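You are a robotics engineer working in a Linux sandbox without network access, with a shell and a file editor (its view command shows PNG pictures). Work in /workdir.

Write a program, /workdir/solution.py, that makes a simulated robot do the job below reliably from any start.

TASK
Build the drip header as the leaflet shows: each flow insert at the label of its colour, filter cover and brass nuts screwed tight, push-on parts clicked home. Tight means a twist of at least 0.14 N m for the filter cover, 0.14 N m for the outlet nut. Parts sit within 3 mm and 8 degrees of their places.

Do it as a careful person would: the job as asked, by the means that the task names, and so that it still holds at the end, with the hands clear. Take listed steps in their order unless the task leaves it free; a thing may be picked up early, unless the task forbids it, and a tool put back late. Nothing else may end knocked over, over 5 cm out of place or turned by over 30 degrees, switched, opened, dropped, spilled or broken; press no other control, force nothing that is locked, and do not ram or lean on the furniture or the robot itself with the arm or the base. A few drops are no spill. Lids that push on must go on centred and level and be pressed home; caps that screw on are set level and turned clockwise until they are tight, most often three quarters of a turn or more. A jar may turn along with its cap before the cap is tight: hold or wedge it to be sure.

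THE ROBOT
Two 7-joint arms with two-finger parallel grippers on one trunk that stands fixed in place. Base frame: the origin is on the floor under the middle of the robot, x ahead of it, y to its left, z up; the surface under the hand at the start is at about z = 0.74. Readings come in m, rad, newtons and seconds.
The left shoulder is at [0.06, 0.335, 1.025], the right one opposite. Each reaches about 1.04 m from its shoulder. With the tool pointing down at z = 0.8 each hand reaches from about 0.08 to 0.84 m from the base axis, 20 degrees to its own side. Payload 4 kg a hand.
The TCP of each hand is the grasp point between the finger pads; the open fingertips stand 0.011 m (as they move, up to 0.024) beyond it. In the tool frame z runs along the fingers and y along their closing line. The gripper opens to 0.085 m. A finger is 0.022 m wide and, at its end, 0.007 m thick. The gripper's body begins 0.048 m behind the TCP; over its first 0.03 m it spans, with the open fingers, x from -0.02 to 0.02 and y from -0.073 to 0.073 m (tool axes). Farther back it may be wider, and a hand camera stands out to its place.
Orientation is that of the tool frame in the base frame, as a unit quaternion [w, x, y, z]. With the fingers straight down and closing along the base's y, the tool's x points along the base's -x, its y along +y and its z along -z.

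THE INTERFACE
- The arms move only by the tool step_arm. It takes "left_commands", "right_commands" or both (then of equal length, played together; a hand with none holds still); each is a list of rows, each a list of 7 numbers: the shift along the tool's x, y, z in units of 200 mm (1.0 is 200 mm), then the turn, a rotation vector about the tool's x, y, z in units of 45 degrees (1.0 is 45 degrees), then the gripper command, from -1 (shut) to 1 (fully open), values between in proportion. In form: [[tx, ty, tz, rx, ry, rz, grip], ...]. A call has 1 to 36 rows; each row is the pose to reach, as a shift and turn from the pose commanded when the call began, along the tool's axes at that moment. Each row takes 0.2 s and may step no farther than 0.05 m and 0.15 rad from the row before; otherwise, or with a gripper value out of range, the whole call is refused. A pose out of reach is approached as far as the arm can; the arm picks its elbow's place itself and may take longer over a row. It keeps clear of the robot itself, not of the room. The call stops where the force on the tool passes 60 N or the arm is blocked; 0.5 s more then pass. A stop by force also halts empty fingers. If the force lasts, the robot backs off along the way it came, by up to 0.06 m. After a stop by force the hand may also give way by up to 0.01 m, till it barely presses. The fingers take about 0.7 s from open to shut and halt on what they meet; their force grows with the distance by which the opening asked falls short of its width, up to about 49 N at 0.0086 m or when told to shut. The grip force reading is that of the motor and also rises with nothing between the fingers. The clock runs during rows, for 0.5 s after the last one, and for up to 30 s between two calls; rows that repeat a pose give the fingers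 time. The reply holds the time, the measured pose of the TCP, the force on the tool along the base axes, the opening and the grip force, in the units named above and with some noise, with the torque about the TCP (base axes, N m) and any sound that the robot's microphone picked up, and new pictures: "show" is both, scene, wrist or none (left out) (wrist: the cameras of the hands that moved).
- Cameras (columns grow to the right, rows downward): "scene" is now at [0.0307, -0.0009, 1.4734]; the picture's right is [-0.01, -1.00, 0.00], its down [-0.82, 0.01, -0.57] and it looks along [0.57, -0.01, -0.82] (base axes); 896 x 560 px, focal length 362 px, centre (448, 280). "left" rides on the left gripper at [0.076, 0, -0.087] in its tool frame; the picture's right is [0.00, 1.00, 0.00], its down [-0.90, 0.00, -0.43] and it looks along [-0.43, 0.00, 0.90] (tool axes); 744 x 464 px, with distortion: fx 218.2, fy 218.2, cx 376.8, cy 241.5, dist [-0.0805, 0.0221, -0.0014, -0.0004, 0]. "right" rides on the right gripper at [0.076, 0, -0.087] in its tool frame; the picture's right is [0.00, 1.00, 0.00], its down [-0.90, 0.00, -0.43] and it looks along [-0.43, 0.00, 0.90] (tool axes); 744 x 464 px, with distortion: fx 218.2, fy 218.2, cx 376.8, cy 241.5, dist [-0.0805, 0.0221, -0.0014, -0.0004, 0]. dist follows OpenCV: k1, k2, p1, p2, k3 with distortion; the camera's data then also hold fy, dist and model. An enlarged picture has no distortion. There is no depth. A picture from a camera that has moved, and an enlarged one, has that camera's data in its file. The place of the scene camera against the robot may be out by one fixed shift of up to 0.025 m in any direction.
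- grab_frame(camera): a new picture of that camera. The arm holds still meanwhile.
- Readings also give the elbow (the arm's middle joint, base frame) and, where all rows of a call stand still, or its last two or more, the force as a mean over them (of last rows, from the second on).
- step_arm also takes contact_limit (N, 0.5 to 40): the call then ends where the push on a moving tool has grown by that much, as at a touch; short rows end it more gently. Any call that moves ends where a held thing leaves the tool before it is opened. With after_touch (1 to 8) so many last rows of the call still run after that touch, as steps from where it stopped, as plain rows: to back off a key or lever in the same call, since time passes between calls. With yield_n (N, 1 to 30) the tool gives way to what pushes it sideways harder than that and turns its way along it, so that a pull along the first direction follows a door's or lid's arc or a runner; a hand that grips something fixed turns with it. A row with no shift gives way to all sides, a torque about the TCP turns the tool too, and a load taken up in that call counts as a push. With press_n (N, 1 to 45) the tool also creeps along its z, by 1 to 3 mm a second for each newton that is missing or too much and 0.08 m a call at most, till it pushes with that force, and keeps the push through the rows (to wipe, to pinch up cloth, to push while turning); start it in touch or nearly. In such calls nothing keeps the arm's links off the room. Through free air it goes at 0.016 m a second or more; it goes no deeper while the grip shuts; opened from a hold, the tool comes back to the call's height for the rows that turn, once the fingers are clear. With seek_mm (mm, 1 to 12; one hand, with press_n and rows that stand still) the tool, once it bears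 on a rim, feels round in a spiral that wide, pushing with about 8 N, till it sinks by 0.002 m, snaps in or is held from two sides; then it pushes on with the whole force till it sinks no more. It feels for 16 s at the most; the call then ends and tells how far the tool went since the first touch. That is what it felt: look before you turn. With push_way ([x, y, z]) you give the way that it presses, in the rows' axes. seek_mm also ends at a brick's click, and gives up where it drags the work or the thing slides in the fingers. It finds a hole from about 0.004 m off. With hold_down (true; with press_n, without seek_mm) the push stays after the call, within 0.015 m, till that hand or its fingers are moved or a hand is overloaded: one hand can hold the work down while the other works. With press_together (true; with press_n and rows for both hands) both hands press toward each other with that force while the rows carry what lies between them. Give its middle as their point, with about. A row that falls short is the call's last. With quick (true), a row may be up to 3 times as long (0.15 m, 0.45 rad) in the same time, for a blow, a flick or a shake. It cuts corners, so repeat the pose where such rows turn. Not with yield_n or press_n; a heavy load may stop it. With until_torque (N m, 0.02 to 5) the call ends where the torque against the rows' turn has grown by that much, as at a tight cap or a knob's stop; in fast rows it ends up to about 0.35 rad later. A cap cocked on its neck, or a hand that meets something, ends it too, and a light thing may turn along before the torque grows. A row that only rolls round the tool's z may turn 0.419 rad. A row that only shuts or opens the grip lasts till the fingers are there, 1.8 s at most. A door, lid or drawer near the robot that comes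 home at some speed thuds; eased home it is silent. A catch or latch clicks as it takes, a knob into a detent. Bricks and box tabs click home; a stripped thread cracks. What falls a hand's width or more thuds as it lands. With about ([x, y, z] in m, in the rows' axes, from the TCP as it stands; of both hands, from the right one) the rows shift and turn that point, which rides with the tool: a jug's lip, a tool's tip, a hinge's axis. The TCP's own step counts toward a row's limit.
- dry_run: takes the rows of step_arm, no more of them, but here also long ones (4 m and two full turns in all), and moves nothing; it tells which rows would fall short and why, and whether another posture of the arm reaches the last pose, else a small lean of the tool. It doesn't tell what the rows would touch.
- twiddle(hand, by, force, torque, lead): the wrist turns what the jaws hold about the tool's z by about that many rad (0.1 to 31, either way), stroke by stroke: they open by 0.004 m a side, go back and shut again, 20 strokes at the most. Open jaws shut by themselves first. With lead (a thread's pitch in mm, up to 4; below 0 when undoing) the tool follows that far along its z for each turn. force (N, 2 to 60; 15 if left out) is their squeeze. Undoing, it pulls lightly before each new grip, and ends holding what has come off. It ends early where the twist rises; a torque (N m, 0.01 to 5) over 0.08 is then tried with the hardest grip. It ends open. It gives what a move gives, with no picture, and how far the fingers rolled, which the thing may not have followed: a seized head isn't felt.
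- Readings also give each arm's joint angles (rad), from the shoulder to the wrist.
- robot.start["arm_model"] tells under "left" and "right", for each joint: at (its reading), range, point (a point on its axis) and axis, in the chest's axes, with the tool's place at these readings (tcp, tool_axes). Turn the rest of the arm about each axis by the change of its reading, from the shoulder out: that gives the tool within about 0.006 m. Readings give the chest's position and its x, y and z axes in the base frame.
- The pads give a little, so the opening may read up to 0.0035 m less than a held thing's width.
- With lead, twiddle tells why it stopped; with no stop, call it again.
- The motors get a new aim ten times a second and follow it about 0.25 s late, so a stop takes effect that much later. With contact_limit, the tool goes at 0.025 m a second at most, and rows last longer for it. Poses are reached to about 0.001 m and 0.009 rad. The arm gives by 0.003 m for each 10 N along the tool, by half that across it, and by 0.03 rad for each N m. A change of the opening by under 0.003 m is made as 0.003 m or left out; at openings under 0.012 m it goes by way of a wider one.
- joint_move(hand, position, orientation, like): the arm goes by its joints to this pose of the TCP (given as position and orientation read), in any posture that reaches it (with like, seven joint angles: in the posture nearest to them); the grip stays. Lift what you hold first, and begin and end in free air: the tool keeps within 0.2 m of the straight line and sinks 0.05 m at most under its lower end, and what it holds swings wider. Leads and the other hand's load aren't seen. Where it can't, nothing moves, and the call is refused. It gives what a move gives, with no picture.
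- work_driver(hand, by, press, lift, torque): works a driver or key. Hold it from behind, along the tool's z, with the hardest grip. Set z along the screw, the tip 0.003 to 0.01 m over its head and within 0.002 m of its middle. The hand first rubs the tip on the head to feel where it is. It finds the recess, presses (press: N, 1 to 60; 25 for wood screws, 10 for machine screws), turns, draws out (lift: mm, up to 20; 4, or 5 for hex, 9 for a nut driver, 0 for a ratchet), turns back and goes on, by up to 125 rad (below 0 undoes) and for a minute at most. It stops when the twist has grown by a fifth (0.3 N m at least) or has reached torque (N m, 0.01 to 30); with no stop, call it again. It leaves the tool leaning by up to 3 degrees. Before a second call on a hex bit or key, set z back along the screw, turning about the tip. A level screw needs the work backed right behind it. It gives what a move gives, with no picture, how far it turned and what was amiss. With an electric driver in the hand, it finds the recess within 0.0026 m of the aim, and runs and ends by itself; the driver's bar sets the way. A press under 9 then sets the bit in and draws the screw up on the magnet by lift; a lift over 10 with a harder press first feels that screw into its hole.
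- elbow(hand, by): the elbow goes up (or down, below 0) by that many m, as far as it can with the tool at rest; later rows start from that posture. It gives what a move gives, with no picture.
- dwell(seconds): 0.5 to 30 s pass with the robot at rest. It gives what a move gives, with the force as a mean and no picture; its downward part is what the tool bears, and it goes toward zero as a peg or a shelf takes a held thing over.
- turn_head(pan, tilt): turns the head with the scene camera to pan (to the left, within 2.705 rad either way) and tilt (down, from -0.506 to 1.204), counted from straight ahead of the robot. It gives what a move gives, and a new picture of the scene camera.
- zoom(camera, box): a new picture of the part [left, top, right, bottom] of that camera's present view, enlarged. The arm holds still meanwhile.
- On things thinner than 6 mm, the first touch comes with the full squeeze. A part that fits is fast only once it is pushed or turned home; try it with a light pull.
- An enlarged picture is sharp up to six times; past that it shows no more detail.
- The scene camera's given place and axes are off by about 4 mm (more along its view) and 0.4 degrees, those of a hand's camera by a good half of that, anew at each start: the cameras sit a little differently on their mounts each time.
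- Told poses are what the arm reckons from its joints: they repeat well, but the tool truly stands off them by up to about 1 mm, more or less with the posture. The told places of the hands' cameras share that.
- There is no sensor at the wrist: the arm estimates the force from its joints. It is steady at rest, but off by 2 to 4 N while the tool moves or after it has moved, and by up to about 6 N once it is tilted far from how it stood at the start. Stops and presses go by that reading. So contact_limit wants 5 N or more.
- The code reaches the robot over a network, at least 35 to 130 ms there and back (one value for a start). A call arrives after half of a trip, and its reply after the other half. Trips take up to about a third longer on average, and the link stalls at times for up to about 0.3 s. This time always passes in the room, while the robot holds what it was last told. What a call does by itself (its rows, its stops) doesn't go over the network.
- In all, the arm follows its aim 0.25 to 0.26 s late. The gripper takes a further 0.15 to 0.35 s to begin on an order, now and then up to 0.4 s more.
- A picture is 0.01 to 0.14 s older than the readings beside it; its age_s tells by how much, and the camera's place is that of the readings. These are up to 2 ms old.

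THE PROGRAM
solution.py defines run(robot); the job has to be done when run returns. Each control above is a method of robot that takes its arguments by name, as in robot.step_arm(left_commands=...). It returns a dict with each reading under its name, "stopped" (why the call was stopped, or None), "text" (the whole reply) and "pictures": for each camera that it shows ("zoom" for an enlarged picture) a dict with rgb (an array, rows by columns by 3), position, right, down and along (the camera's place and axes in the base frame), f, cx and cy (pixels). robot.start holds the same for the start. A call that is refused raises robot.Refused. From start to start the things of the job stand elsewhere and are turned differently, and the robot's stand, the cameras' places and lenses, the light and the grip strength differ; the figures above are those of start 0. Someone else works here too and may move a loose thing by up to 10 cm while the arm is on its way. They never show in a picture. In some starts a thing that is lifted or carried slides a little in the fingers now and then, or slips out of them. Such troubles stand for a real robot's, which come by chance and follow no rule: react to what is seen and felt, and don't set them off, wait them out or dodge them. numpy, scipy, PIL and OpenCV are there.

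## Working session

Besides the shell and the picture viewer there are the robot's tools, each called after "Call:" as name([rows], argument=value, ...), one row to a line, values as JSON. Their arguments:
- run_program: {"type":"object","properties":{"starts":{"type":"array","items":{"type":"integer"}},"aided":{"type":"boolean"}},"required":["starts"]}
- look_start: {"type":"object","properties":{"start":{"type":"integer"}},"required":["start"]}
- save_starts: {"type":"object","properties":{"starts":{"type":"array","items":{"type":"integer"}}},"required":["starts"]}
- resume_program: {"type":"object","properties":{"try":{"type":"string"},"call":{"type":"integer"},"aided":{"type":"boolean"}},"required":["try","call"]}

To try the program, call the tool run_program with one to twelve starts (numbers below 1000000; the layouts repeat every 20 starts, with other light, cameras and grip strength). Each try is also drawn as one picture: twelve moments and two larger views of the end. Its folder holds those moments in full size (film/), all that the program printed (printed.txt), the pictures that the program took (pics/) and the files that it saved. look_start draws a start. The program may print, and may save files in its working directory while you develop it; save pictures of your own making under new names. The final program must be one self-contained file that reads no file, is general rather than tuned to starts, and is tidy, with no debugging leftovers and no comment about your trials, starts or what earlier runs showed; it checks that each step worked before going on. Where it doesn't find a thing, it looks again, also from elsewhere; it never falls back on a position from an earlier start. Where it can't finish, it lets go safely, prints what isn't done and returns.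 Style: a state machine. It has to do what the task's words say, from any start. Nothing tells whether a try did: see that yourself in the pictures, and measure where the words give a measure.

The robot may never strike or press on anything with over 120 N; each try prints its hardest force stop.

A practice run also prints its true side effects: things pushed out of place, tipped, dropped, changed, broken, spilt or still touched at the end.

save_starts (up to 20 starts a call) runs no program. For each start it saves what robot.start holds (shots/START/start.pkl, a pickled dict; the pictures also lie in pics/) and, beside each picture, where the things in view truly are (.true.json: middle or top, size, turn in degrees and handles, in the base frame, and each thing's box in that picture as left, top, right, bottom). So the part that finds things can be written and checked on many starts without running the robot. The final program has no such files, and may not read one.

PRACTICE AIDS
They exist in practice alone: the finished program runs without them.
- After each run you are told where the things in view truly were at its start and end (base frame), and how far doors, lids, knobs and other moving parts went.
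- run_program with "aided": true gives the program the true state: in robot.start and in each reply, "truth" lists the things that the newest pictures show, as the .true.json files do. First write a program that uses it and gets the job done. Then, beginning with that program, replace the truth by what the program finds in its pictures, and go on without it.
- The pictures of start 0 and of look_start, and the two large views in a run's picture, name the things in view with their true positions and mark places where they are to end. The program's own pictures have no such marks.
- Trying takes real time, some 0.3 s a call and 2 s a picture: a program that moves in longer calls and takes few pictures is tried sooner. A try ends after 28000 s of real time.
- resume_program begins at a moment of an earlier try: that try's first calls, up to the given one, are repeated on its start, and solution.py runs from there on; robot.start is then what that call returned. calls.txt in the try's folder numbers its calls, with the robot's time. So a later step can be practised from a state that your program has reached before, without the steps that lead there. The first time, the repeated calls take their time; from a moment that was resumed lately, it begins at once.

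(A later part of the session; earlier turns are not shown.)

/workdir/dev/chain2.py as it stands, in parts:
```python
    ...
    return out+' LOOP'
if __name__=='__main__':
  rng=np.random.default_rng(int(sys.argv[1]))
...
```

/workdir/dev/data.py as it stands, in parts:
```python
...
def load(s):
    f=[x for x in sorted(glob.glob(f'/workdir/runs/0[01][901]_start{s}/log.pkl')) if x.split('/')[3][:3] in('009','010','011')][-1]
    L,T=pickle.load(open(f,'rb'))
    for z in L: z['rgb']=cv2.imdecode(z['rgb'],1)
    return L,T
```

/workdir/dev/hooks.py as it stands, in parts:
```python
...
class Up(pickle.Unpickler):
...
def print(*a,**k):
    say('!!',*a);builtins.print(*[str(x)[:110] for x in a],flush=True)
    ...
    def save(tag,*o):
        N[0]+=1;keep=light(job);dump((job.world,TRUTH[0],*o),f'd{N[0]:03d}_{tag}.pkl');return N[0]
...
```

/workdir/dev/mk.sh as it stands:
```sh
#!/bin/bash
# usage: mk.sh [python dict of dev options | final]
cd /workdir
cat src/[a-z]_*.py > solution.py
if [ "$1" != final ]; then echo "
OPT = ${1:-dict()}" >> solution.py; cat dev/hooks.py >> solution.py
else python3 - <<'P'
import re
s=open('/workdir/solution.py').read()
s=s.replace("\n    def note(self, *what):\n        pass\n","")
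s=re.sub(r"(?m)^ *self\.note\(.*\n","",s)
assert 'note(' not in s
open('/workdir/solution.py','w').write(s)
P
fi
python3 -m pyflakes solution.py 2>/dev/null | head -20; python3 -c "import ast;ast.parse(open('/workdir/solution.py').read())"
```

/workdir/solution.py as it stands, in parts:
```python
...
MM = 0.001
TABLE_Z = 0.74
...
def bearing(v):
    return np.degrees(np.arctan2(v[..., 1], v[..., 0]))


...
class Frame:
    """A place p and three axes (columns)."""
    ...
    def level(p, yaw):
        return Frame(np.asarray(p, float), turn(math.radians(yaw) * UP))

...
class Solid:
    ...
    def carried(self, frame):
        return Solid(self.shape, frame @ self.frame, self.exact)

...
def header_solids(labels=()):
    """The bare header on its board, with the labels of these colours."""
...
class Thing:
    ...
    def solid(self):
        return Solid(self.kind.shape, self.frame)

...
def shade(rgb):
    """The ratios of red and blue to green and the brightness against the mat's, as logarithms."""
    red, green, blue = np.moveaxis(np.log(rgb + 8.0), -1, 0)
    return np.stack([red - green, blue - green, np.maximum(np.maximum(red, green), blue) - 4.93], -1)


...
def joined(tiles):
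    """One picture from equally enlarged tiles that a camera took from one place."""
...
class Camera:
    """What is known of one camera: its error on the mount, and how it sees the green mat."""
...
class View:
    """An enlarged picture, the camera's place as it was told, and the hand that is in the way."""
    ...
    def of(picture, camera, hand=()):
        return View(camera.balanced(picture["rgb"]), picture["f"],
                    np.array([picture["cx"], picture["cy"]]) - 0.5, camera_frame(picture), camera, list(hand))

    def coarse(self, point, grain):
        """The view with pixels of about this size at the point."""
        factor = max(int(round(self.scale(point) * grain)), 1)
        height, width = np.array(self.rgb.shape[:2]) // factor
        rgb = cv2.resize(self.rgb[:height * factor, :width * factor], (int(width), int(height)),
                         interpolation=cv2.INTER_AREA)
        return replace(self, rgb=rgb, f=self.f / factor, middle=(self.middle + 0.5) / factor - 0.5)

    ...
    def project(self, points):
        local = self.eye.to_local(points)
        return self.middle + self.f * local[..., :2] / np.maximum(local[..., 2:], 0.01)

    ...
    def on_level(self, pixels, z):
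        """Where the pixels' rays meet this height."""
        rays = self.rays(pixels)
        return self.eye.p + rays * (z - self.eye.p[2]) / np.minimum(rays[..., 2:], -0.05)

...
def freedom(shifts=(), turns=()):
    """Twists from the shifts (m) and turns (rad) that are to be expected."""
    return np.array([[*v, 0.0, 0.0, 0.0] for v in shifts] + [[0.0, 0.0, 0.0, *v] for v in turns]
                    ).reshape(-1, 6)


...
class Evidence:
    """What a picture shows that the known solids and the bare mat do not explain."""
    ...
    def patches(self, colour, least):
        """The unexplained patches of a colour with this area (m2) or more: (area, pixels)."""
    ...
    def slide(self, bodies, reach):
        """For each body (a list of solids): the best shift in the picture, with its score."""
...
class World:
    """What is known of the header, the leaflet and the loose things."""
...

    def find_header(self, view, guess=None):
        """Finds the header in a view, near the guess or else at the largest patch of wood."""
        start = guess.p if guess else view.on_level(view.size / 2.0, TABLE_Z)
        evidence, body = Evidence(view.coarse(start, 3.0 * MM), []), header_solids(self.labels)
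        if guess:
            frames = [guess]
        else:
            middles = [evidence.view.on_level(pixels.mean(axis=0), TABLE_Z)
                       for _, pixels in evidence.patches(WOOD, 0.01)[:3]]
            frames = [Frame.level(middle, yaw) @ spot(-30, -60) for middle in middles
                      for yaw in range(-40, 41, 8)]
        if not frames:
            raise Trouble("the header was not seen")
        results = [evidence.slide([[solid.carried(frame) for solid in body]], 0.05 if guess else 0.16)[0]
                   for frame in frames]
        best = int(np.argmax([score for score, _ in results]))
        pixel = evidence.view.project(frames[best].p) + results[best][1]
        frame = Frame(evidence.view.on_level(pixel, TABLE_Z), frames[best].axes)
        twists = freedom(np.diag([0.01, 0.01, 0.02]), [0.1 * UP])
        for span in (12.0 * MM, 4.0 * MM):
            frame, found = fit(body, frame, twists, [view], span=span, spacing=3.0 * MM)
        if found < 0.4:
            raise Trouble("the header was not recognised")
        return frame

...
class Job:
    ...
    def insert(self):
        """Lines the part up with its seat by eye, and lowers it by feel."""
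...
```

View /workdir/runs/023_start307/film.png

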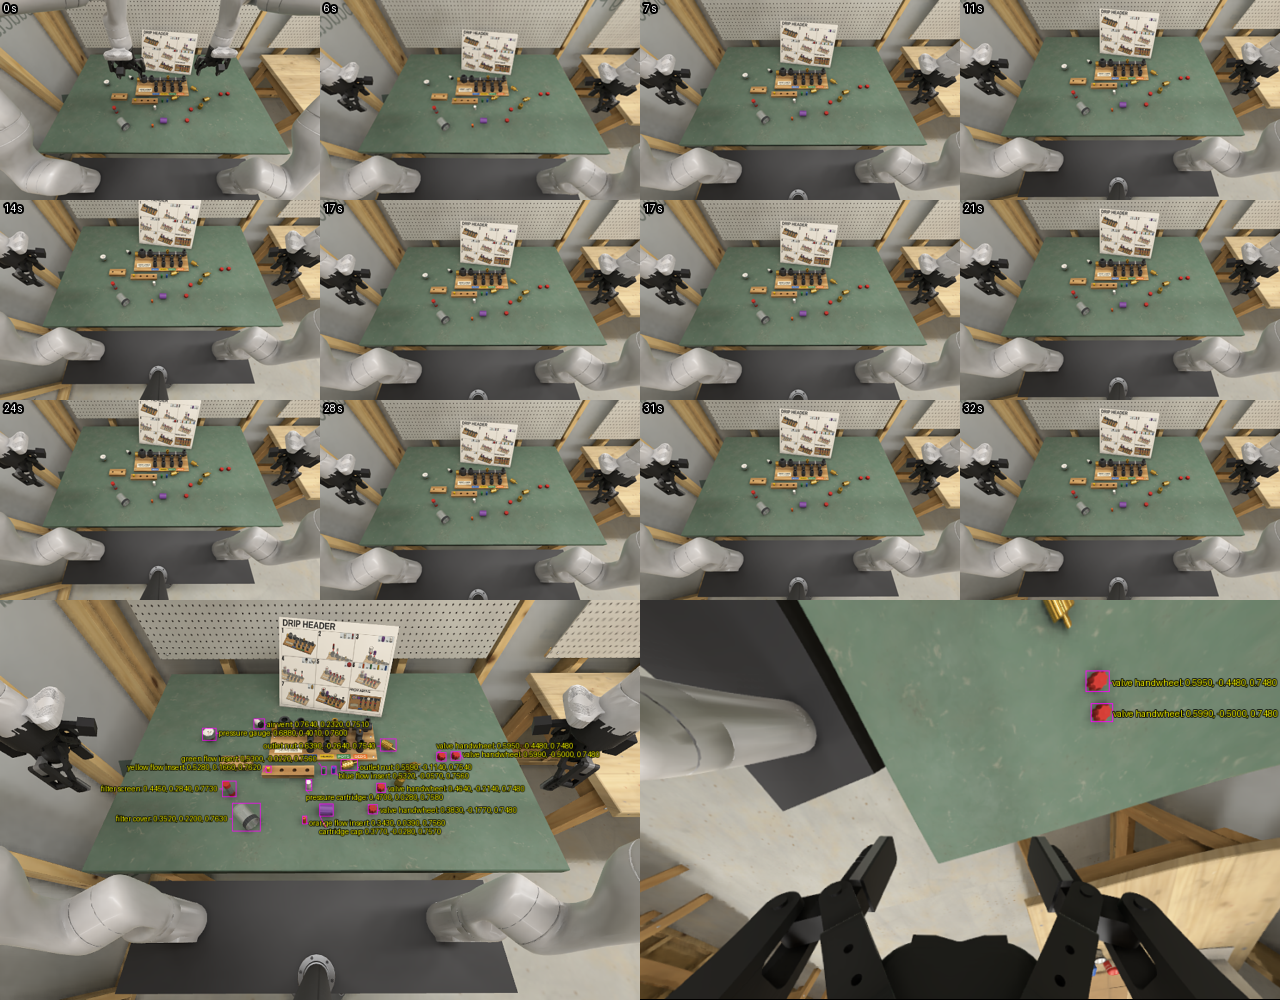

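```bash
cd /workdir && export OMP_NUM_THREADS=1 OPENBLAS_NUM_THREADS=1 && cat runs/023_start307/pics/005_zoom.json; echo; cat > dev/h307.py <<'E'
import sys, json, glob, numpy as np, cv2
sys.path.insert(0,'/workdir')
import solution as S
from PIL import Image
def pic(p):
    d=json.load(open(p[:-4]+'.json')); d['rgb']=np.array(Image.open(p).convert('RGB')); return d
def views(run):
    ps=sorted(glob.glob(f'/workdir/runs/{run}/pics/*_zoom.png'))
    return ps
if __name__=='__main__':
    ps=views('023_start307')
    outs=[]
    for k in range(0,12,4):
        cam=S.Camera()
        v=S.View.of(S.joined([pic(p) for p in ps[k:k+4]]),cam)
        print('mat',cam.mat, v.rgb.shape)
        start=v.on_level(v.size/2.0,S.TABLE_Z)
        ev=S.Evidence(v.coarse(start,3*S.MM),[])
        pt=ev.patches(S.WOOD,0.002)
        img=np.clip(ev.view.rgb,0,255).astype(np.uint8).copy()
        for a,px in pt:
            print(k,a,ev.view.on_level(px.mean(axis=0),S.TABLE_Z))
            img[px[:,1].astype(int),px[:,0].astype(int)]=(255,0,255)
        outs.append(np.hstack([np.clip(ev.view.rgb,0,255).astype(np.uint8),img]))
    w=min(o.shape[1] for o in outs)
    Image.fromarray(np.vstack([o[:,:w] for o in outs])).save('/workdir/dev/o.png')
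E
python3 dev/h307.py
```

```text
{"position": [0.0279, 0.0001, 1.4705], "right": [0.0006, -1.0, 0.0], "down": [-0.8413, -0.0005, -0.5406], "along": [0.5406, 0.0003, -0.8413], "f": 1186.3, "cx": 896.0, "cy": 560.0, "age_s": 0.037}
mat [168. 191. 161.] (1120, 1792, 3)
0 0.031400086368174686 [1.00862803 0.7795308  0.74      ]
0 0.009160774556077314 [ 0.65295824 -0.15939201  0.74      ]
0 0.007393602356437194 [0.53440083 0.10712332 0.74      ]
0 0.007133547514746327 [ 1.12492991 -0.77077878  0.74      ]
0 0.0062281564962603985 [0.68893781 0.10125761 0.74      ]
0 0.005962359456381006 [0.57354901 0.29786532 0.74      ]
0 0.004344697565268971 [1.14102435 0.42215868 0.74      ]
0 0.0038138322871416963 [ 1.1445128  -0.38082226  0.74      ]
0 0.003763482188007497 [0.17332817 0.38978887 0.74      ]
0 0.0036125336463502995 [ 0.67293334 -0.00260253  0.74      ]
0 0.0034876542792472848 [ 0.67166065 -0.06414017  0.74      ]
0 0.003210060107726057 [ 0.88080031 -0.19954136  0.74      ]
0 0.002537247768575062 [ 0.17614184 -0.39931328  0.74      ]
0 0.0024365752221954095 [ 0.89527092 -0.06126052  0.74      ]
mat [168. 191. 161.] (1120, 1792, 3)
4 0.01691826279576955 [0.9421691  0.74358213 0.74      ]
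4 0.007267014756158404 [0.53599468 0.10591561 0.74      ]
4 0.005984100477386551 [0.69294364 0.10236454 0.74      ]
4 0.005590063198163365 [0.57426026 0.29868652 0.74      ]
4 0.00386091980409473 [ 0.67092167 -0.19041261  0.74      ]
4 0.0037508172005529606 [ 0.67244214 -0.00222516  0.74      ]
4 0.003703638892127713 [ 0.67288744 -0.12740805  0.74      ]
4 0.0035420838478846836 [ 0.88216527 -0.20092001  0.74      ]
4 0.003498776565457913 [0.17299616 0.39361148 0.74      ]
4 0.003352657591109316 [ 0.66973949 -0.06386562  0.74      ]
4 0.002571770064776975 [ 0.17688597 -0.40640978  0.74      ]
4 0.002210078250314061 [ 0.89564357 -0.06273733  0.74      ]
mat [168. 192. 161.] (1120, 1792, 3)
8 0.00920071469582431 [ 0.65597979 -0.15848067  0.74      ]
8 0.0072936313840677395 [0.53652156 0.10605905 0.74      ]
8 0.006775719689175023 [0.68623993 0.10250855 0.74      ]
8 0.005886077160734618 [0.57553302 0.29888749 0.74      ]
8 0.004837189001104472 [0.86524458 0.71712326 0.74      ]
8 0.0038003808795594287 [ 0.67532514 -0.00233463  0.74      ]
8 0.0033690654872615784 [ 0.67280768 -0.06414144  0.74      ]
8 0.0032877629679966365 [0.17286292 0.39473554 0.74      ]
8 0.0030834944616773357 [ 0.88135153 -0.20272604  0.74      ]
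8 0.002584125184831079 [ 0.17622138 -0.40959981  0.74      ]
```

View /workdir/dev/o.png

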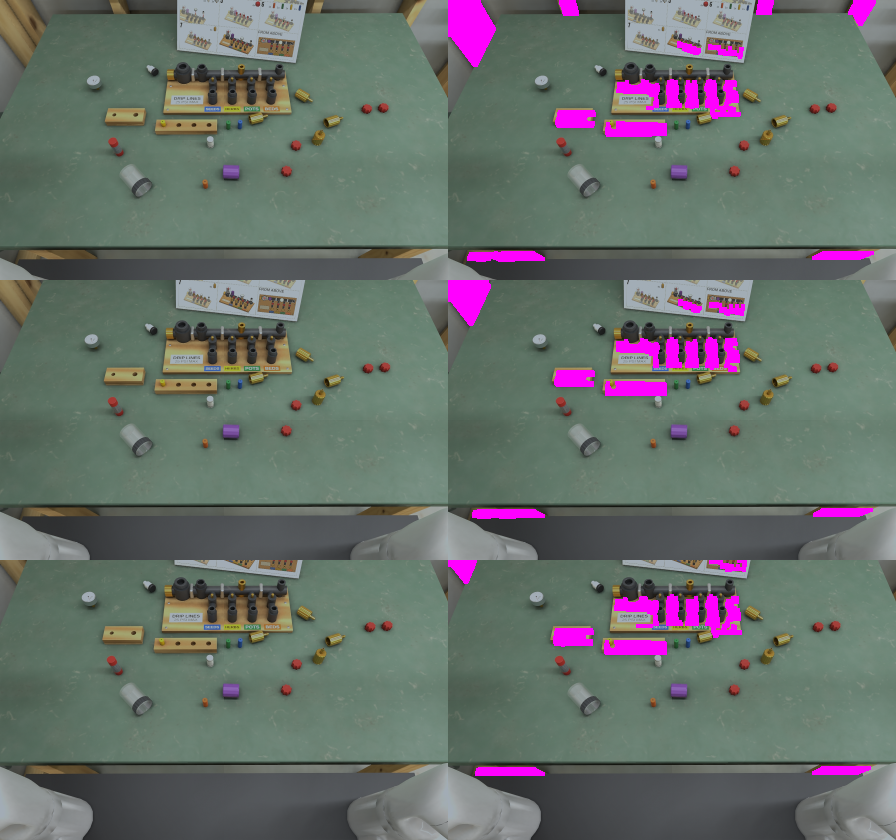

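```bash
cd /workdir && export OMP_NUM_THREADS=1 OPENBLAS_NUM_THREADS=1 && cp solution.py dev/final_023.py && grep -ln "def find_header" src/*.py && cat dev/ed.py && python3 - <<'E'
import sys; sys.path.insert(0,'dev')
from ed import *
import glob
f=[p for p in glob.glob('/workdir/src/*.py') if 'def find_header' in open(p).read()][0]
s=open(f).read()
a=s.index('    def find_header'); b=s.index('        twists = freedom(np.diag([0.01, 0.01, 0.02])')
new='''    def find_header(self, view, guess=None):
        """Finds the header in a view, near the guess or else anywhere on the table."""
        start = guess.p if guess else view.on_level(view.size / 2.0, TABLE_Z)
        evidence, body = Evidence(view.coarse(start, 3.0 * MM), []), header_solids(self.labels)

        def likeliest(frames, reach):
            results = [evidence.slide([[solid.carried(frame) for solid in body]], reach)[0] for frame in frames]
            best = int(np.argmax([score for score, _ in results]))
            pixel = evidence.view.project(frames[best].p) + results[best][1]
            return Frame(evidence.view.on_level(pixel, TABLE_Z), frames[best].axes)

        if guess:
            frame = likeliest([guess], 0.05)
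        else:
            frame = likeliest([Frame.level([x, y, TABLE_Z], yaw) for x in (0.4, 0.6, 0.8)
                               for y in (-0.4, -0.2, 0.0, 0.2, 0.4) for yaw in range(-40, 41, 10)], 0.13)
            frame = likeliest([Frame.level(frame.p, yaw) for yaw in range(-44, 45, 4)], 0.05)
'''
open(f,'w').write(s[:a]+new+s[b:])
E
dev/mk.sh final
cat > dev/hall.py <<'E'
import sys, glob, time, os, numpy as np
sys.path.insert(0,'/workdir'); sys.path.insert(0,'/workdir/dev')
import solution as S
from h307 import pic, views
from multiprocessing import Pool
def one(run):
    ps=views(run)
    if len(ps)<4: return None
    try:
        cam=S.Camera(); v=S.View.of(S.joined([pic(p) for p in ps[:4]]),cam)
        w=S.World(); t=time.time()
        founds=[]
        fit0=S.fit
        def fit(*a,**k):
            r=fit0(*a,**k); founds.append(r[1]); return r
        S.fit=fit
        try: fr=w.find_header(v)
        finally: S.fit=fit0
        return f"{run} mat {cam.mat} p {np.round(fr.p,3)} yaw {S.bearing(fr.axes[:,0]):.1f} found {founds[-1]:.2f} t {time.time()-t:.1f}"
    except Exception as e: return f"{run} FAIL {e!r}"
runs=sorted(os.path.basename(p) for p in glob.glob('/workdir/runs/02[0-9]_*'))
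with Pool(4) as P:
    for r in P.map(one,runs): print(r)
E
nproc; python3 dev/hall.py
```

```text
src/e_world.py
def sub(p,a,b):
    p='/workdir/src/'+p.replace('.py','')+'.py' if '/' not in p else p
    s=open(p).read(); assert s.count(a)==1,(p,a,s.count(a)); open(p,'w').write(s.replace(a,b))
def between(p,a,b,new):
    "replace from the start of a up to (not including) b"
    p='/workdir/src/'+p.replace('.py','')+'.py' if '/' not in p else p
    s=open(p).read(); assert s.count(a)==1,(a,s.count(a)); i=s.index(a); j=s.index(b,i) if b else len(s); open(p,'w').write(s[:i]+new+s[j:])
1
None
021_start101 mat [107. 130. 113.] p [ 0.634 -0.023  0.746] yaw 0.3 found 0.85 t 6.9
021_start104 mat [126. 150. 134.] p [ 0.687 -0.129  0.751] yaw -0.3 found 0.82 t 7.7
021_start106 mat [117. 138. 119.] p [ 0.661 -0.016  0.747] yaw -0.2 found 0.82 t 6.7
021_start107 mat [123. 142. 120.] p [ 0.633 -0.067  0.739] yaw -0.3 found 0.88 t 7.9
021_start109 mat [121. 144. 123.] p [ 0.644 -0.069  0.74 ] yaw -0.5 found 0.85 t 7.7
021_start110 mat [116. 136. 117.] p [ 0.616 -0.007  0.746] yaw -0.4 found 0.87 t 7.9
021_start111 mat [119. 151. 138.] p [ 0.619 -0.053  0.746] yaw 0.1 found 0.89 t 7.6
021_start119 mat [130. 148. 124.] p [ 0.612 -0.013  0.739] yaw -0.4 found 0.87 t 7.8
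021_start138 mat [124. 145. 126.] p [0.611 0.002 0.734] yaw 0.3 found 0.88 t 7.8
021_start143 mat [115. 137. 118.] p [ 0.613 -0.012  0.746] yaw -0.4 found 0.86 t 7.4
021_start32 mat [127. 149. 128.] p [ 0.734 -0.109  0.742] yaw 0.0 found 0.86 t 7.5
021_start36 mat [109. 129. 111.] p [ 0.672 -0.074  0.744] yaw 0.4 found 0.85 t 7.6
022_start200 mat [103. 138. 133.] p [ 0.623 -0.076  0.745] yaw 0.3 found 0.92 t 8.1
022_start202 mat [112. 138. 118.] p [ 0.62  -0.003  0.743] yaw 0.2 found 0.86 t 7.9
022_start205 mat [120. 139. 119.] p [0.613 0.048 0.748] yaw 0.1 found 0.87 t 7.3
022_start206 mat [115. 135. 115.] p [ 0.659 -0.015  0.742] yaw -0.3 found 0.83 t 8.3
022_start208 mat [114. 141. 123.] p [ 0.684 -0.026  0.748] yaw 0.1 found 0.81 t 7.4
022_start211 mat [114. 141. 131.] p [ 0.61  -0.08   0.748] yaw 0.2 found 0.88 t 7.4
022_start212 mat [119. 150. 140.] p [ 0.71  -0.11   0.745] yaw -0.0 found 0.88 t 7.3
022_start213 mat [120. 141. 120.] p [ 0.612 -0.02   0.74 ] yaw 0.2 found 0.88 t 7.9
022_start214 mat [124. 145. 126.] p [ 0.63  -0.074  0.751] yaw -0.4 found 0.85 t 7.8
022_start215 mat [117. 128. 102.] p [ 0.614 -0.054  0.74 ] yaw 0.1 found 0.84 t 8.0
022_start216 mat [121. 136. 115.] p [ 0.687 -0.062  0.741] yaw 0.1 found 0.84 t 7.9
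022_start217 mat [101. 125. 115.] p [ 0.662 -0.005  0.745] yaw -0.2 found 0.87 t 8.0
023_start301 mat [118. 147. 130.] p [ 0.632 -0.024  0.748] yaw 0.2 found 0.86 t 7.7
023_start303 mat [115. 142. 128.] p [ 0.62  -0.024  0.75 ] yaw -0.1 found 0.88 t 8.1
023_start304 mat [133. 155. 133.] p [ 0.668 -0.122  0.745] yaw 0.2 found 0.82 t 8.3
023_start307 mat [168. 191. 161.] p [ 0.628 -0.055  0.748] yaw 0.3 found 0.89 t 8.1
023_start309 mat [131. 160. 143.] p [ 0.615 -0.07   0.747] yaw -0.3 found 0.87 t 7.9
023_start310 mat [118. 137. 112.] p [ 0.621 -0.007  0.747] yaw 0.4 found 0.85 t 8.6
023_start318 mat [108. 125. 108.] p [ 0.621 -0.02   0.748] yaw 0.1 found 0.87 t 8.1
023_start319 mat [152. 181. 160.] p [ 0.628 -0.005  0.752] yaw -0.6 found 0.91 t 7.6
023_start320 mat [125. 143. 121.] p [ 0.632 -0.061  0.743] yaw -0.2 found 0.88 t 7.7
023_start322 mat [119. 146. 139.] p [ 0.62  -0.01   0.745] yaw 0.1 found 0.87 t 7.5
023_start325 mat [119. 143. 122.] p [0.631 0.044 0.741] yaw -0.0 found 0.88 t 7.8
023_start328 mat [130. 159. 145.] p [ 0.68  -0.036  0.749] yaw -0.3 found 0.81 t 7.8
```

Call:
save_starts(starts=[400,401,402,403,404,405,406,407,408,409,410,411,412,413,414,415,416,417,418,419])

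```text
shots/400: start.pkl, pics/000_scene.true.json, pics/000_right.true.json, pics/000_left.true.json
shots/401: start.pkl, pics/000_scene.true.json, pics/000_right.true.json, pics/000_left.true.json
shots/402: start.pkl, pics/000_scene.true.json, pics/000_right.true.json, pics/000_left.true.json
shots/403: start.pkl, pics/000_scene.true.json, pics/000_right.true.json, pics/000_left.true.json
shots/404: start.pkl, pics/000_scene.true.json, pics/000_right.true.json, pics/000_left.true.json
shots/405: start.pkl, pics/000_scene.true.json, pics/000_right.true.json, pics/000_left.true.json
shots/406: start.pkl, pics/000_scene.true.json, pics/000_right.true.json, pics/000_left.true.json
shots/407: start.pkl, pics/000_scene.true.json, pics/000_right.true.json, pics/000_left.true.json
shots/408: start.pkl, pics/000_scene.true.json, pics/000_right.true.json, pics/000_left.true.json
shots/409: start.pkl, pics/000_scene.true.json, pics/000_right.true.json, pics/000_left.true.json
shots/410: start.pkl, pics/000_scene.true.json, pics/000_right.true.json, pics/000_left.true.json
shots/411: start.pkl, pics/000_scene.true.json, pics/000_right.true.json, pics/000_left.true.json
shots/412: start.pkl, pics/000_scene.true.json, pics/000_right.true.json, pics/000_left.true.json
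shots/413: start.pkl, pics/000_scene.true.json, pics/000_right.true.json, pics/000_left.true.json
shots/414: start.pkl, pics/000_scene.true.json, pics/000_right.true.json, pics/000_left.true.json
shots/415: start.pkl, pics/000_scene.true.json, pics/000_right.true.json, pics/000_left.true.json
shots/416: start.pkl, pics/000_scene.true.json, pics/000_right.true.json, pics/000_left.true.json
shots/417: start.pkl, pics/000_scene.true.json, pics/000_right.true.json, pics/000_left.true.json
shots/418: start.pkl, pics/000_scene.true.json, pics/000_right.true.json, pics/000_left.true.json
shots/419: start.pkl, pics/000_scene.true.json, pics/000_right.true.json, pics/000_left.true.json
```

Call:
save_starts(starts=[420,421,422,423,424,425,426,427,428,429,430,431,432,433,434,435,436,437,438,439])

```text
shots/420: start.pkl, pics/000_scene.true.json, pics/000_right.true.json, pics/000_left.true.json
shots/421: start.pkl, pics/000_scene.true.json, pics/000_right.true.json, pics/000_left.true.json
shots/422: start.pkl, pics/000_scene.true.json, pics/000_right.true.json, pics/000_left.true.json
shots/423: start.pkl, pics/000_scene.true.json, pics/000_right.true.json, pics/000_left.true.json
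shots/424: start.pkl, pics/000_scene.true.json, pics/000_right.true.json, pics/000_left.true.json
shots/425: start.pkl, pics/000_scene.true.json, pics/000_right.true.json, pics/000_left.true.json
shots/426: start.pkl, pics/000_scene.true.json, pics/000_right.true.json, pics/000_left.true.json
shots/427: start.pkl, pics/000_scene.true.json, pics/000_right.true.json, pics/000_left.true.json
shots/428: start.pkl, pics/000_scene.true.json, pics/000_right.true.json, pics/000_left.true.json
shots/429: start.pkl, pics/000_scene.true.json, pics/000_right.true.json, pics/000_left.true.json
shots/430: start.pkl, pics/000_scene.true.json, pics/000_right.true.json, pics/000_left.true.json
shots/431: start.pkl, pics/000_scene.true.json, pics/000_right.true.json, pics/000_left.true.json
shots/432: start.pkl, pics/000_scene.true.json, pics/000_right.true.json, pics/000_left.true.json
shots/433: start.pkl, pics/000_scene.true.json, pics/000_right.true.json, pics/000_left.true.json
shots/434: start.pkl, pics/000_scene.true.json, pics/000_right.true.json, pics/000_left.true.json
shots/435: start.pkl, pics/000_scene.true.json, pics/000_right.true.json, pics/000_left.true.json
shots/436: start.pkl, pics/000_scene.true.json, pics/000_right.true.json, pics/000_left.true.json
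shots/437: start.pkl, pics/000_scene.true.json, pics/000_right.true.json, pics/000_left.true.json
shots/438: start.pkl, pics/000_scene.true.json, pics/000_right.true.json, pics/000_left.true.json
shots/439: start.pkl, pics/000_scene.true.json, pics/000_right.true.json, pics/000_left.true.json
```

Call:
save_starts(starts=[440,441,442,443,444,445,446,447,448,449,450,451,452,453,454,455,456,457,458,459])

```text
shots/440: start.pkl, pics/000_scene.true.json, pics/000_right.true.json, pics/000_left.true.json
shots/441: start.pkl, pics/000_scene.true.json, pics/000_right.true.json, pics/000_left.true.json
shots/442: start.pkl, pics/000_scene.true.json, pics/000_right.true.json, pics/000_left.true.json
shots/443: start.pkl, pics/000_scene.true.json, pics/000_right.true.json, pics/000_left.true.json
shots/444: start.pkl, pics/000_scene.true.json, pics/000_right.true.json, pics/000_left.true.json
shots/445: start.pkl, pics/000_scene.true.json, pics/000_right.true.json, pics/000_left.true.json
shots/446: start.pkl, pics/000_scene.true.json, pics/000_right.true.json, pics/000_left.true.json
shots/447: start.pkl, pics/000_scene.true.json, pics/000_right.true.json, pics/000_left.true.json
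shots/448: start.pkl, pics/000_scene.true.json, pics/000_right.true.json, pics/000_left.true.json
shots/449: start.pkl, pics/000_scene.true.json, pics/000_right.true.json, pics/000_left.true.json
shots/450: start.pkl, pics/000_scene.true.json, pics/000_right.true.json, pics/000_left.true.json
shots/451: start.pkl, pics/000_scene.true.json, pics/000_right.true.json, pics/000_left.true.json
shots/452: start.pkl, pics/000_scene.true.json, pics/000_right.true.json, pics/000_left.true.json
shots/453: start.pkl, pics/000_scene.true.json, pics/000_right.true.json, pics/000_left.true.json
shots/454: start.pkl, pics/000_scene.true.json, pics/000_right.true.json, pics/000_left.true.json
shots/455: start.pkl, pics/000_scene.true.json, pics/000_right.true.json, pics/000_left.true.json
shots/456: start.pkl, pics/000_scene.true.json, pics/000_right.true.json, pics/000_left.true.json
shots/457: start.pkl, pics/000_scene.true.json, pics/000_right.true.json, pics/000_left.true.json
shots/458: start.pkl, pics/000_scene.true.json, pics/000_right.true.json, pics/000_left.true.json
shots/459: start.pkl, pics/000_scene.true.json, pics/000_right.true.json, pics/000_left.true.json
```

Call:
save_starts(starts=[460,461,462,463,464,465,466,467,468,469,470,471,472,473,474,475,476,477,478,479])

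```text
shots/460: start.pkl, pics/000_scene.true.json, pics/000_right.true.json, pics/000_left.true.json
shots/461: start.pkl, pics/000_scene.true.json, pics/000_right.true.json, pics/000_left.true.json
shots/462: start.pkl, pics/000_scene.true.json, pics/000_right.true.json, pics/000_left.true.json
shots/463: start.pkl, pics/000_scene.true.json, pics/000_right.true.json, pics/000_left.true.json
shots/464: start.pkl, pics/000_scene.true.json, pics/000_right.true.json, pics/000_left.true.json
shots/465: start.pkl, pics/000_scene.true.json, pics/000_right.true.json, pics/000_left.true.json
shots/466: start.pkl, pics/000_scene.true.json, pics/000_right.true.json, pics/000_left.true.json
shots/467: start.pkl, pics/000_scene.true.json, pics/000_right.true.json, pics/000_left.true.json
shots/468: start.pkl, pics/000_scene.true.json, pics/000_right.true.json, pics/000_left.true.json
shots/469: start.pkl, pics/000_scene.true.json, pics/000_right.true.json, pics/000_left.true.json
shots/470: start.pkl, pics/000_scene.true.json, pics/000_right.true.json, pics/000_left.true.json
shots/471: start.pkl, pics/000_scene.true.json, pics/000_right.true.json, pics/000_left.true.json
shots/472: start.pkl, pics/000_scene.true.json, pics/000_right.true.json, pics/000_left.true.json
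shots/473: start.pkl, pics/000_scene.true.json, pics/000_right.true.json, pics/000_left.true.json
shots/474: start.pkl, pics/000_scene.true.json, pics/000_right.true.json, pics/000_left.true.json
shots/475: start.pkl, pics/000_scene.true.json, pics/000_right.true.json, pics/000_left.true.json
shots/476: start.pkl, pics/000_scene.true.json, pics/000_right.true.json, pics/000_left.true.json
shots/477: start.pkl, pics/000_scene.true.json, pics/000_right.true.json, pics/000_left.true.json
shots/478: start.pkl, pics/000_scene.true.json, pics/000_right.true.json, pics/000_left.true.json
shots/479: start.pkl, pics/000_scene.true.json, pics/000_right.true.json, pics/000_left.true.json
```

Call:
save_starts(starts=[480,481,482,483,484,485,486,487,488,489,490,491,492,493,494,495,496,497,498,499])

```text
shots/480: start.pkl, pics/000_scene.true.json, pics/000_right.true.json, pics/000_left.true.json
shots/481: start.pkl, pics/000_scene.true.json, pics/000_right.true.json, pics/000_left.true.json
shots/482: start.pkl, pics/000_scene.true.json, pics/000_right.true.json, pics/000_left.true.json
shots/483: start.pkl, pics/000_scene.true.json, pics/000_right.true.json, pics/000_left.true.json
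shots/484: start.pkl, pics/000_scene.true.json, pics/000_right.true.json, pics/000_left.true.json
shots/485: start.pkl, pics/000_scene.true.json, pics/000_right.true.json, pics/000_left.true.json
shots/486: start.pkl, pics/000_scene.true.json, pics/000_right.true.json, pics/000_left.true.json
shots/487: start.pkl, pics/000_scene.true.json, pics/000_right.true.json, pics/000_left.true.json
shots/488: start.pkl, pics/000_scene.true.json, pics/000_right.true.json, pics/000_left.true.json
shots/489: start.pkl, pics/000_scene.true.json, pics/000_right.true.json, pics/000_left.true.json
shots/490: start.pkl, pics/000_scene.true.json, pics/000_right.true.json, pics/000_left.true.json
shots/491: start.pkl, pics/000_scene.true.json, pics/000_right.true.json, pics/000_left.true.json
shots/492: start.pkl, pics/000_scene.true.json, pics/000_right.true.json, pics/000_left.true.json
shots/493: start.pkl, pics/000_scene.true.json, pics/000_right.true.json, pics/000_left.true.json
shots/494: start.pkl, pics/000_scene.true.json, pics/000_right.true.json, pics/000_left.true.json
shots/495: start.pkl, pics/000_scene.true.json, pics/000_right.true.json, pics/000_left.true.json
shots/496: start.pkl, pics/000_scene.true.json, pics/000_right.true.json, pics/000_left.true.json
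shots/497: start.pkl, pics/000_scene.true.json, pics/000_right.true.json, pics/000_left.true.json
shots/498: start.pkl, pics/000_scene.true.json, pics/000_right.true.json, pics/000_left.true.json
shots/499: start.pkl, pics/000_scene.true.json, pics/000_right.true.json, pics/000_left.true.json
```

Call:
save_starts(starts=[500,501,502,503,504,505,506,507,508,509,510,511,512,513,514,515,516,517,518,519])

```text
shots/500: start.pkl, pics/000_scene.true.json, pics/000_right.true.json, pics/000_left.true.json
shots/501: start.pkl, pics/000_scene.true.json, pics/000_right.true.json, pics/000_left.true.json
shots/502: start.pkl, pics/000_scene.true.json, pics/000_right.true.json, pics/000_left.true.json
shots/503: start.pkl, pics/000_scene.true.json, pics/000_right.true.json, pics/000_left.true.json
shots/504: start.pkl, pics/000_scene.true.json, pics/000_right.true.json, pics/000_left.true.json
shots/505: start.pkl, pics/000_scene.true.json, pics/000_right.true.json, pics/000_left.true.json
shots/506: start.pkl, pics/000_scene.true.json, pics/000_right.true.json, pics/000_left.true.json
shots/507: start.pkl, pics/000_scene.true.json, pics/000_right.true.json, pics/000_left.true.json
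shots/508: start.pkl, pics/000_scene.true.json, pics/000_right.true.json, pics/000_left.true.json
shots/509: start.pkl, pics/000_scene.true.json, pics/000_right.true.json, pics/000_left.true.json
shots/510: start.pkl, pics/000_scene.true.json, pics/000_right.true.json, pics/000_left.true.json
shots/511: start.pkl, pics/000_scene.true.json, pics/000_right.true.json, pics/000_left.true.json
shots/512: start.pkl, pics/000_scene.true.json, pics/000_right.true.json, pics/000_left.true.json
shots/513: start.pkl, pics/000_scene.true.json, pics/000_right.true.json, pics/000_left.true.json
shots/514: start.pkl, pics/000_scene.true.json, pics/000_right.true.json, pics/000_left.true.json
shots/515: start.pkl, pics/000_scene.true.json, pics/000_right.true.json, pics/000_left.true.json
shots/516: start.pkl, pics/000_scene.true.json, pics/000_right.true.json, pics/000_left.true.json
shots/517: start.pkl, pics/000_scene.true.json, pics/000_right.true.json, pics/000_left.true.json
shots/518: start.pkl, pics/000_scene.true.json, pics/000_right.true.json, pics/000_left.true.json
shots/519: start.pkl, pics/000_scene.true.json, pics/000_right.true.json, pics/000_left.true.json
```

```bash
cd /workdir && export OMP_NUM_THREADS=1 OPENBLAS_NUM_THREADS=1 && cat > dev/light.py <<'E'
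import sys, glob, os, json, numpy as np, cv2
sys.path.insert(0,'/workdir')
import solution as S
from PIL import Image
rows=[]
dirs=[(int(os.path.basename(p)),p,'new') for p in glob.glob('/workdir/shots/[4-9][0-9][0-9]')]+[(int(p.split('start')[-1]),p,'run') for p in glob.glob('/workdir/runs/02[1-9]_*')]
for n,d,kind in dirs:
    for cam in ('scene','left','right'):
        p=f'{d}/pics/000_{cam}.png'
        if not os.path.exists(p): continue
        rgb=np.array(Image.open(p).convert('RGB')); j=json.load(open(p[:-4]+'.json'))
        h,w=rgb.shape[:2]
        crop=rgb[int(h*.48):int(h*.72),int(w*.25):int(w*.75)] if cam=='scene' else rgb[int(h*.15):int(h*.55),int(w*.25):int(w*.75)]
        px=crop.reshape(-1,3).astype(np.float32)
        r,b,l=S.shade(px).T
        g=(r<-0.03)&(r>-0.6)&(r+b<-0.08)&(b>-0.45)&(l>-1.2)
        m=np.median(px[g&(l>=np.median(l[g]))],axis=0)
        sh=S.shade(m)
        gray=crop[...,1].astype(np.float32); noise=np.median(np.abs(gray-cv2.medianBlur(crop[...,1].copy(),3)).reshape(-1)[g]*1.0+0) 
        noise=np.mean(np.abs(cv2.Laplacian(gray,cv2.CV_32F)).reshape(-1)[g].clip(max=30))
        rows.append((n,kind,cam,m,sh,noise,j['f'] if 'f' in j else j.get('fx')))
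for cam in ('scene','left','right'):
    R=[r for r in rows if r[2]==cam]
    for name,key in (('G',lambda r:r[3][1]),('r/g',lambda r:r[4][0]),('b/g',lambda r:r[4][1]),('r+b',lambda r:r[4][0]+r[4][1]),('noise',lambda r:r[5]),('f',lambda r:r[6])):
        run=[key(r) for r in R if r[1]=='run']; new=sorted([r for r in R if r[1]=='new'],key=key)
        print(cam,name,f'run {min(run):.2f}..{max(run):.2f} | low',[(r[0],round(float(key(r)),2)) for r in new[:3]],'high',[(r[0],round(float(key(r)),2)) for r in new[-4:]])
E
python3 dev/light.py
```

```text
scene G run 115.00..174.00 | low [(432, 109.0), (480, 109.0), (484, 111.0)] high [(485, 164.0), (489, 167.0), (517, 169.0), (503, 188.0)]
scene r/g run -0.28..-0.06 | low [(502, -0.28), (400, -0.26), (404, -0.24)] high [(440, -0.1), (433, -0.09), (494, -0.09), (441, -0.06)]
scene b/g run -0.20..-0.04 | low [(505, -0.24), (441, -0.21), (472, -0.21)] high [(400, -0.07), (425, -0.06), (431, -0.06), (502, -0.04)]
scene r+b run -0.35..-0.27 | low [(511, -0.36), (505, -0.36), (519, -0.34)] high [(474, -0.26), (431, -0.25), (465, -0.24), (433, -0.22)]
scene noise run 2.81..7.25 | low [(459, 2.66), (482, 2.66), (494, 2.73)] high [(497, 7.01), (401, 7.15), (470, 7.23), (423, 7.34)]
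scene f run 338.00..459.20 | low [(424, 334.6), (494, 335.2), (431, 335.4)] high [(485, 462.1), (477, 462.2), (519, 464.5), (417, 465.0)]
left G run 135.00..254.00 | low [(492, 122.0), (432, 123.0), (417, 127.0)] high [(474, 188.0), (518, 191.0), (506, 194.0), (412, 198.0)]
left r/g run -0.22..-0.08 | low [(432, -0.27), (457, -0.24), (408, -0.23)] high [(456, -0.08), (503, -0.07), (402, -0.07), (483, -0.05)]
left b/g run -0.16..-0.03 | low [(494, -0.19), (424, -0.18), (483, -0.18)] high [(437, -0.05), (415, -0.05), (404, -0.04), (408, -0.01)]
left r+b run -0.30..-0.18 | low [(432, -0.32), (457, -0.32), (517, -0.31)] high [(419, -0.21), (439, -0.21), (498, -0.21), (437, -0.2)]
left noise run 1.95..6.50 | low [(503, 1.89), (488, 2.17), (447, 2.17)] high [(455, 6.15), (515, 6.35), (485, 6.37), (439, 6.58)]
left f run 218.20..218.20 | low [(472, 218.2), (443, 218.2), (417, 218.2)] high [(480, 218.2), (402, 218.2), (463, 218.2), (431, 218.2)]
right G run 115.00..171.00 | low [(457, 106.0), (445, 111.0), (461, 113.0)] high [(448, 177.0), (462, 179.0), (516, 182.0), (465, 186.0)]
right r/g run -0.22..-0.09 | low [(463, -0.29), (457, -0.26), (515, -0.24)] high [(430, -0.1), (433, -0.09), (472, -0.08), (449, -0.05)]
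right b/g run -0.17..-0.06 | low [(472, -0.22), (449, -0.2), (433, -0.19)] high [(497, -0.05), (468, -0.05), (400, -0.04), (463, -0.02)]
right r+b run -0.34..-0.23 | low [(457, -0.34), (446, -0.34), (515, -0.34)] high [(498, -0.23), (400, -0.23), (499, -0.23), (430, -0.23)]
right noise run 2.06..6.14 | low [(429, 1.92), (460, 1.93), (514, 2.12)] high [(404, 5.93), (430, 6.2), (418, 6.24), (432, 6.38)]
right f run 218.20..218.20 | low [(472, 218.2), (443, 218.2), (417, 218.2)] high [(480, 218.2), (402, 218.2), (463, 218.2), (431, 218.2)]
```

```bash
cd /workdir && export OMP_NUM_THREADS=1 OPENBLAS_NUM_THREADS=1 && cat >> dev/light.py <<'E'
print([(r[0],r[2],r[3].tolist()) for r in rows if r[1]=='run' and r[3][1]>172])
sel=[('runs/023_start307',),('shots/503',),('shots/412',),('shots/441',),('shots/483',),('shots/457',)]
ims=[]
for (d,) in sel:
    ims.append(np.hstack([cv2.resize(np.array(Image.open(f'/workdir/{d}/pics/000_{c}.png').convert('RGB')),(400,250),interpolation=cv2.INTER_AREA) for c in ('scene','left','right')]))
Image.fromarray(np.vstack(ims)).save('/workdir/dev/o.png')
E
python3 dev/light.py | tail -1
```

```text
[(215, 'left', [153.0, 173.0, 152.0]), (208, 'left', [156.0, 176.0, 152.0]), (211, 'left', [177.0, 207.0, 192.0]), (307, 'scene', [153.0, 174.0, 147.0]), (138, 'left', [158.0, 179.0, 155.0]), (32, 'left', [219.0, 254.0, 231.0]), (309, 'left', [152.0, 175.0, 155.0])]
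```

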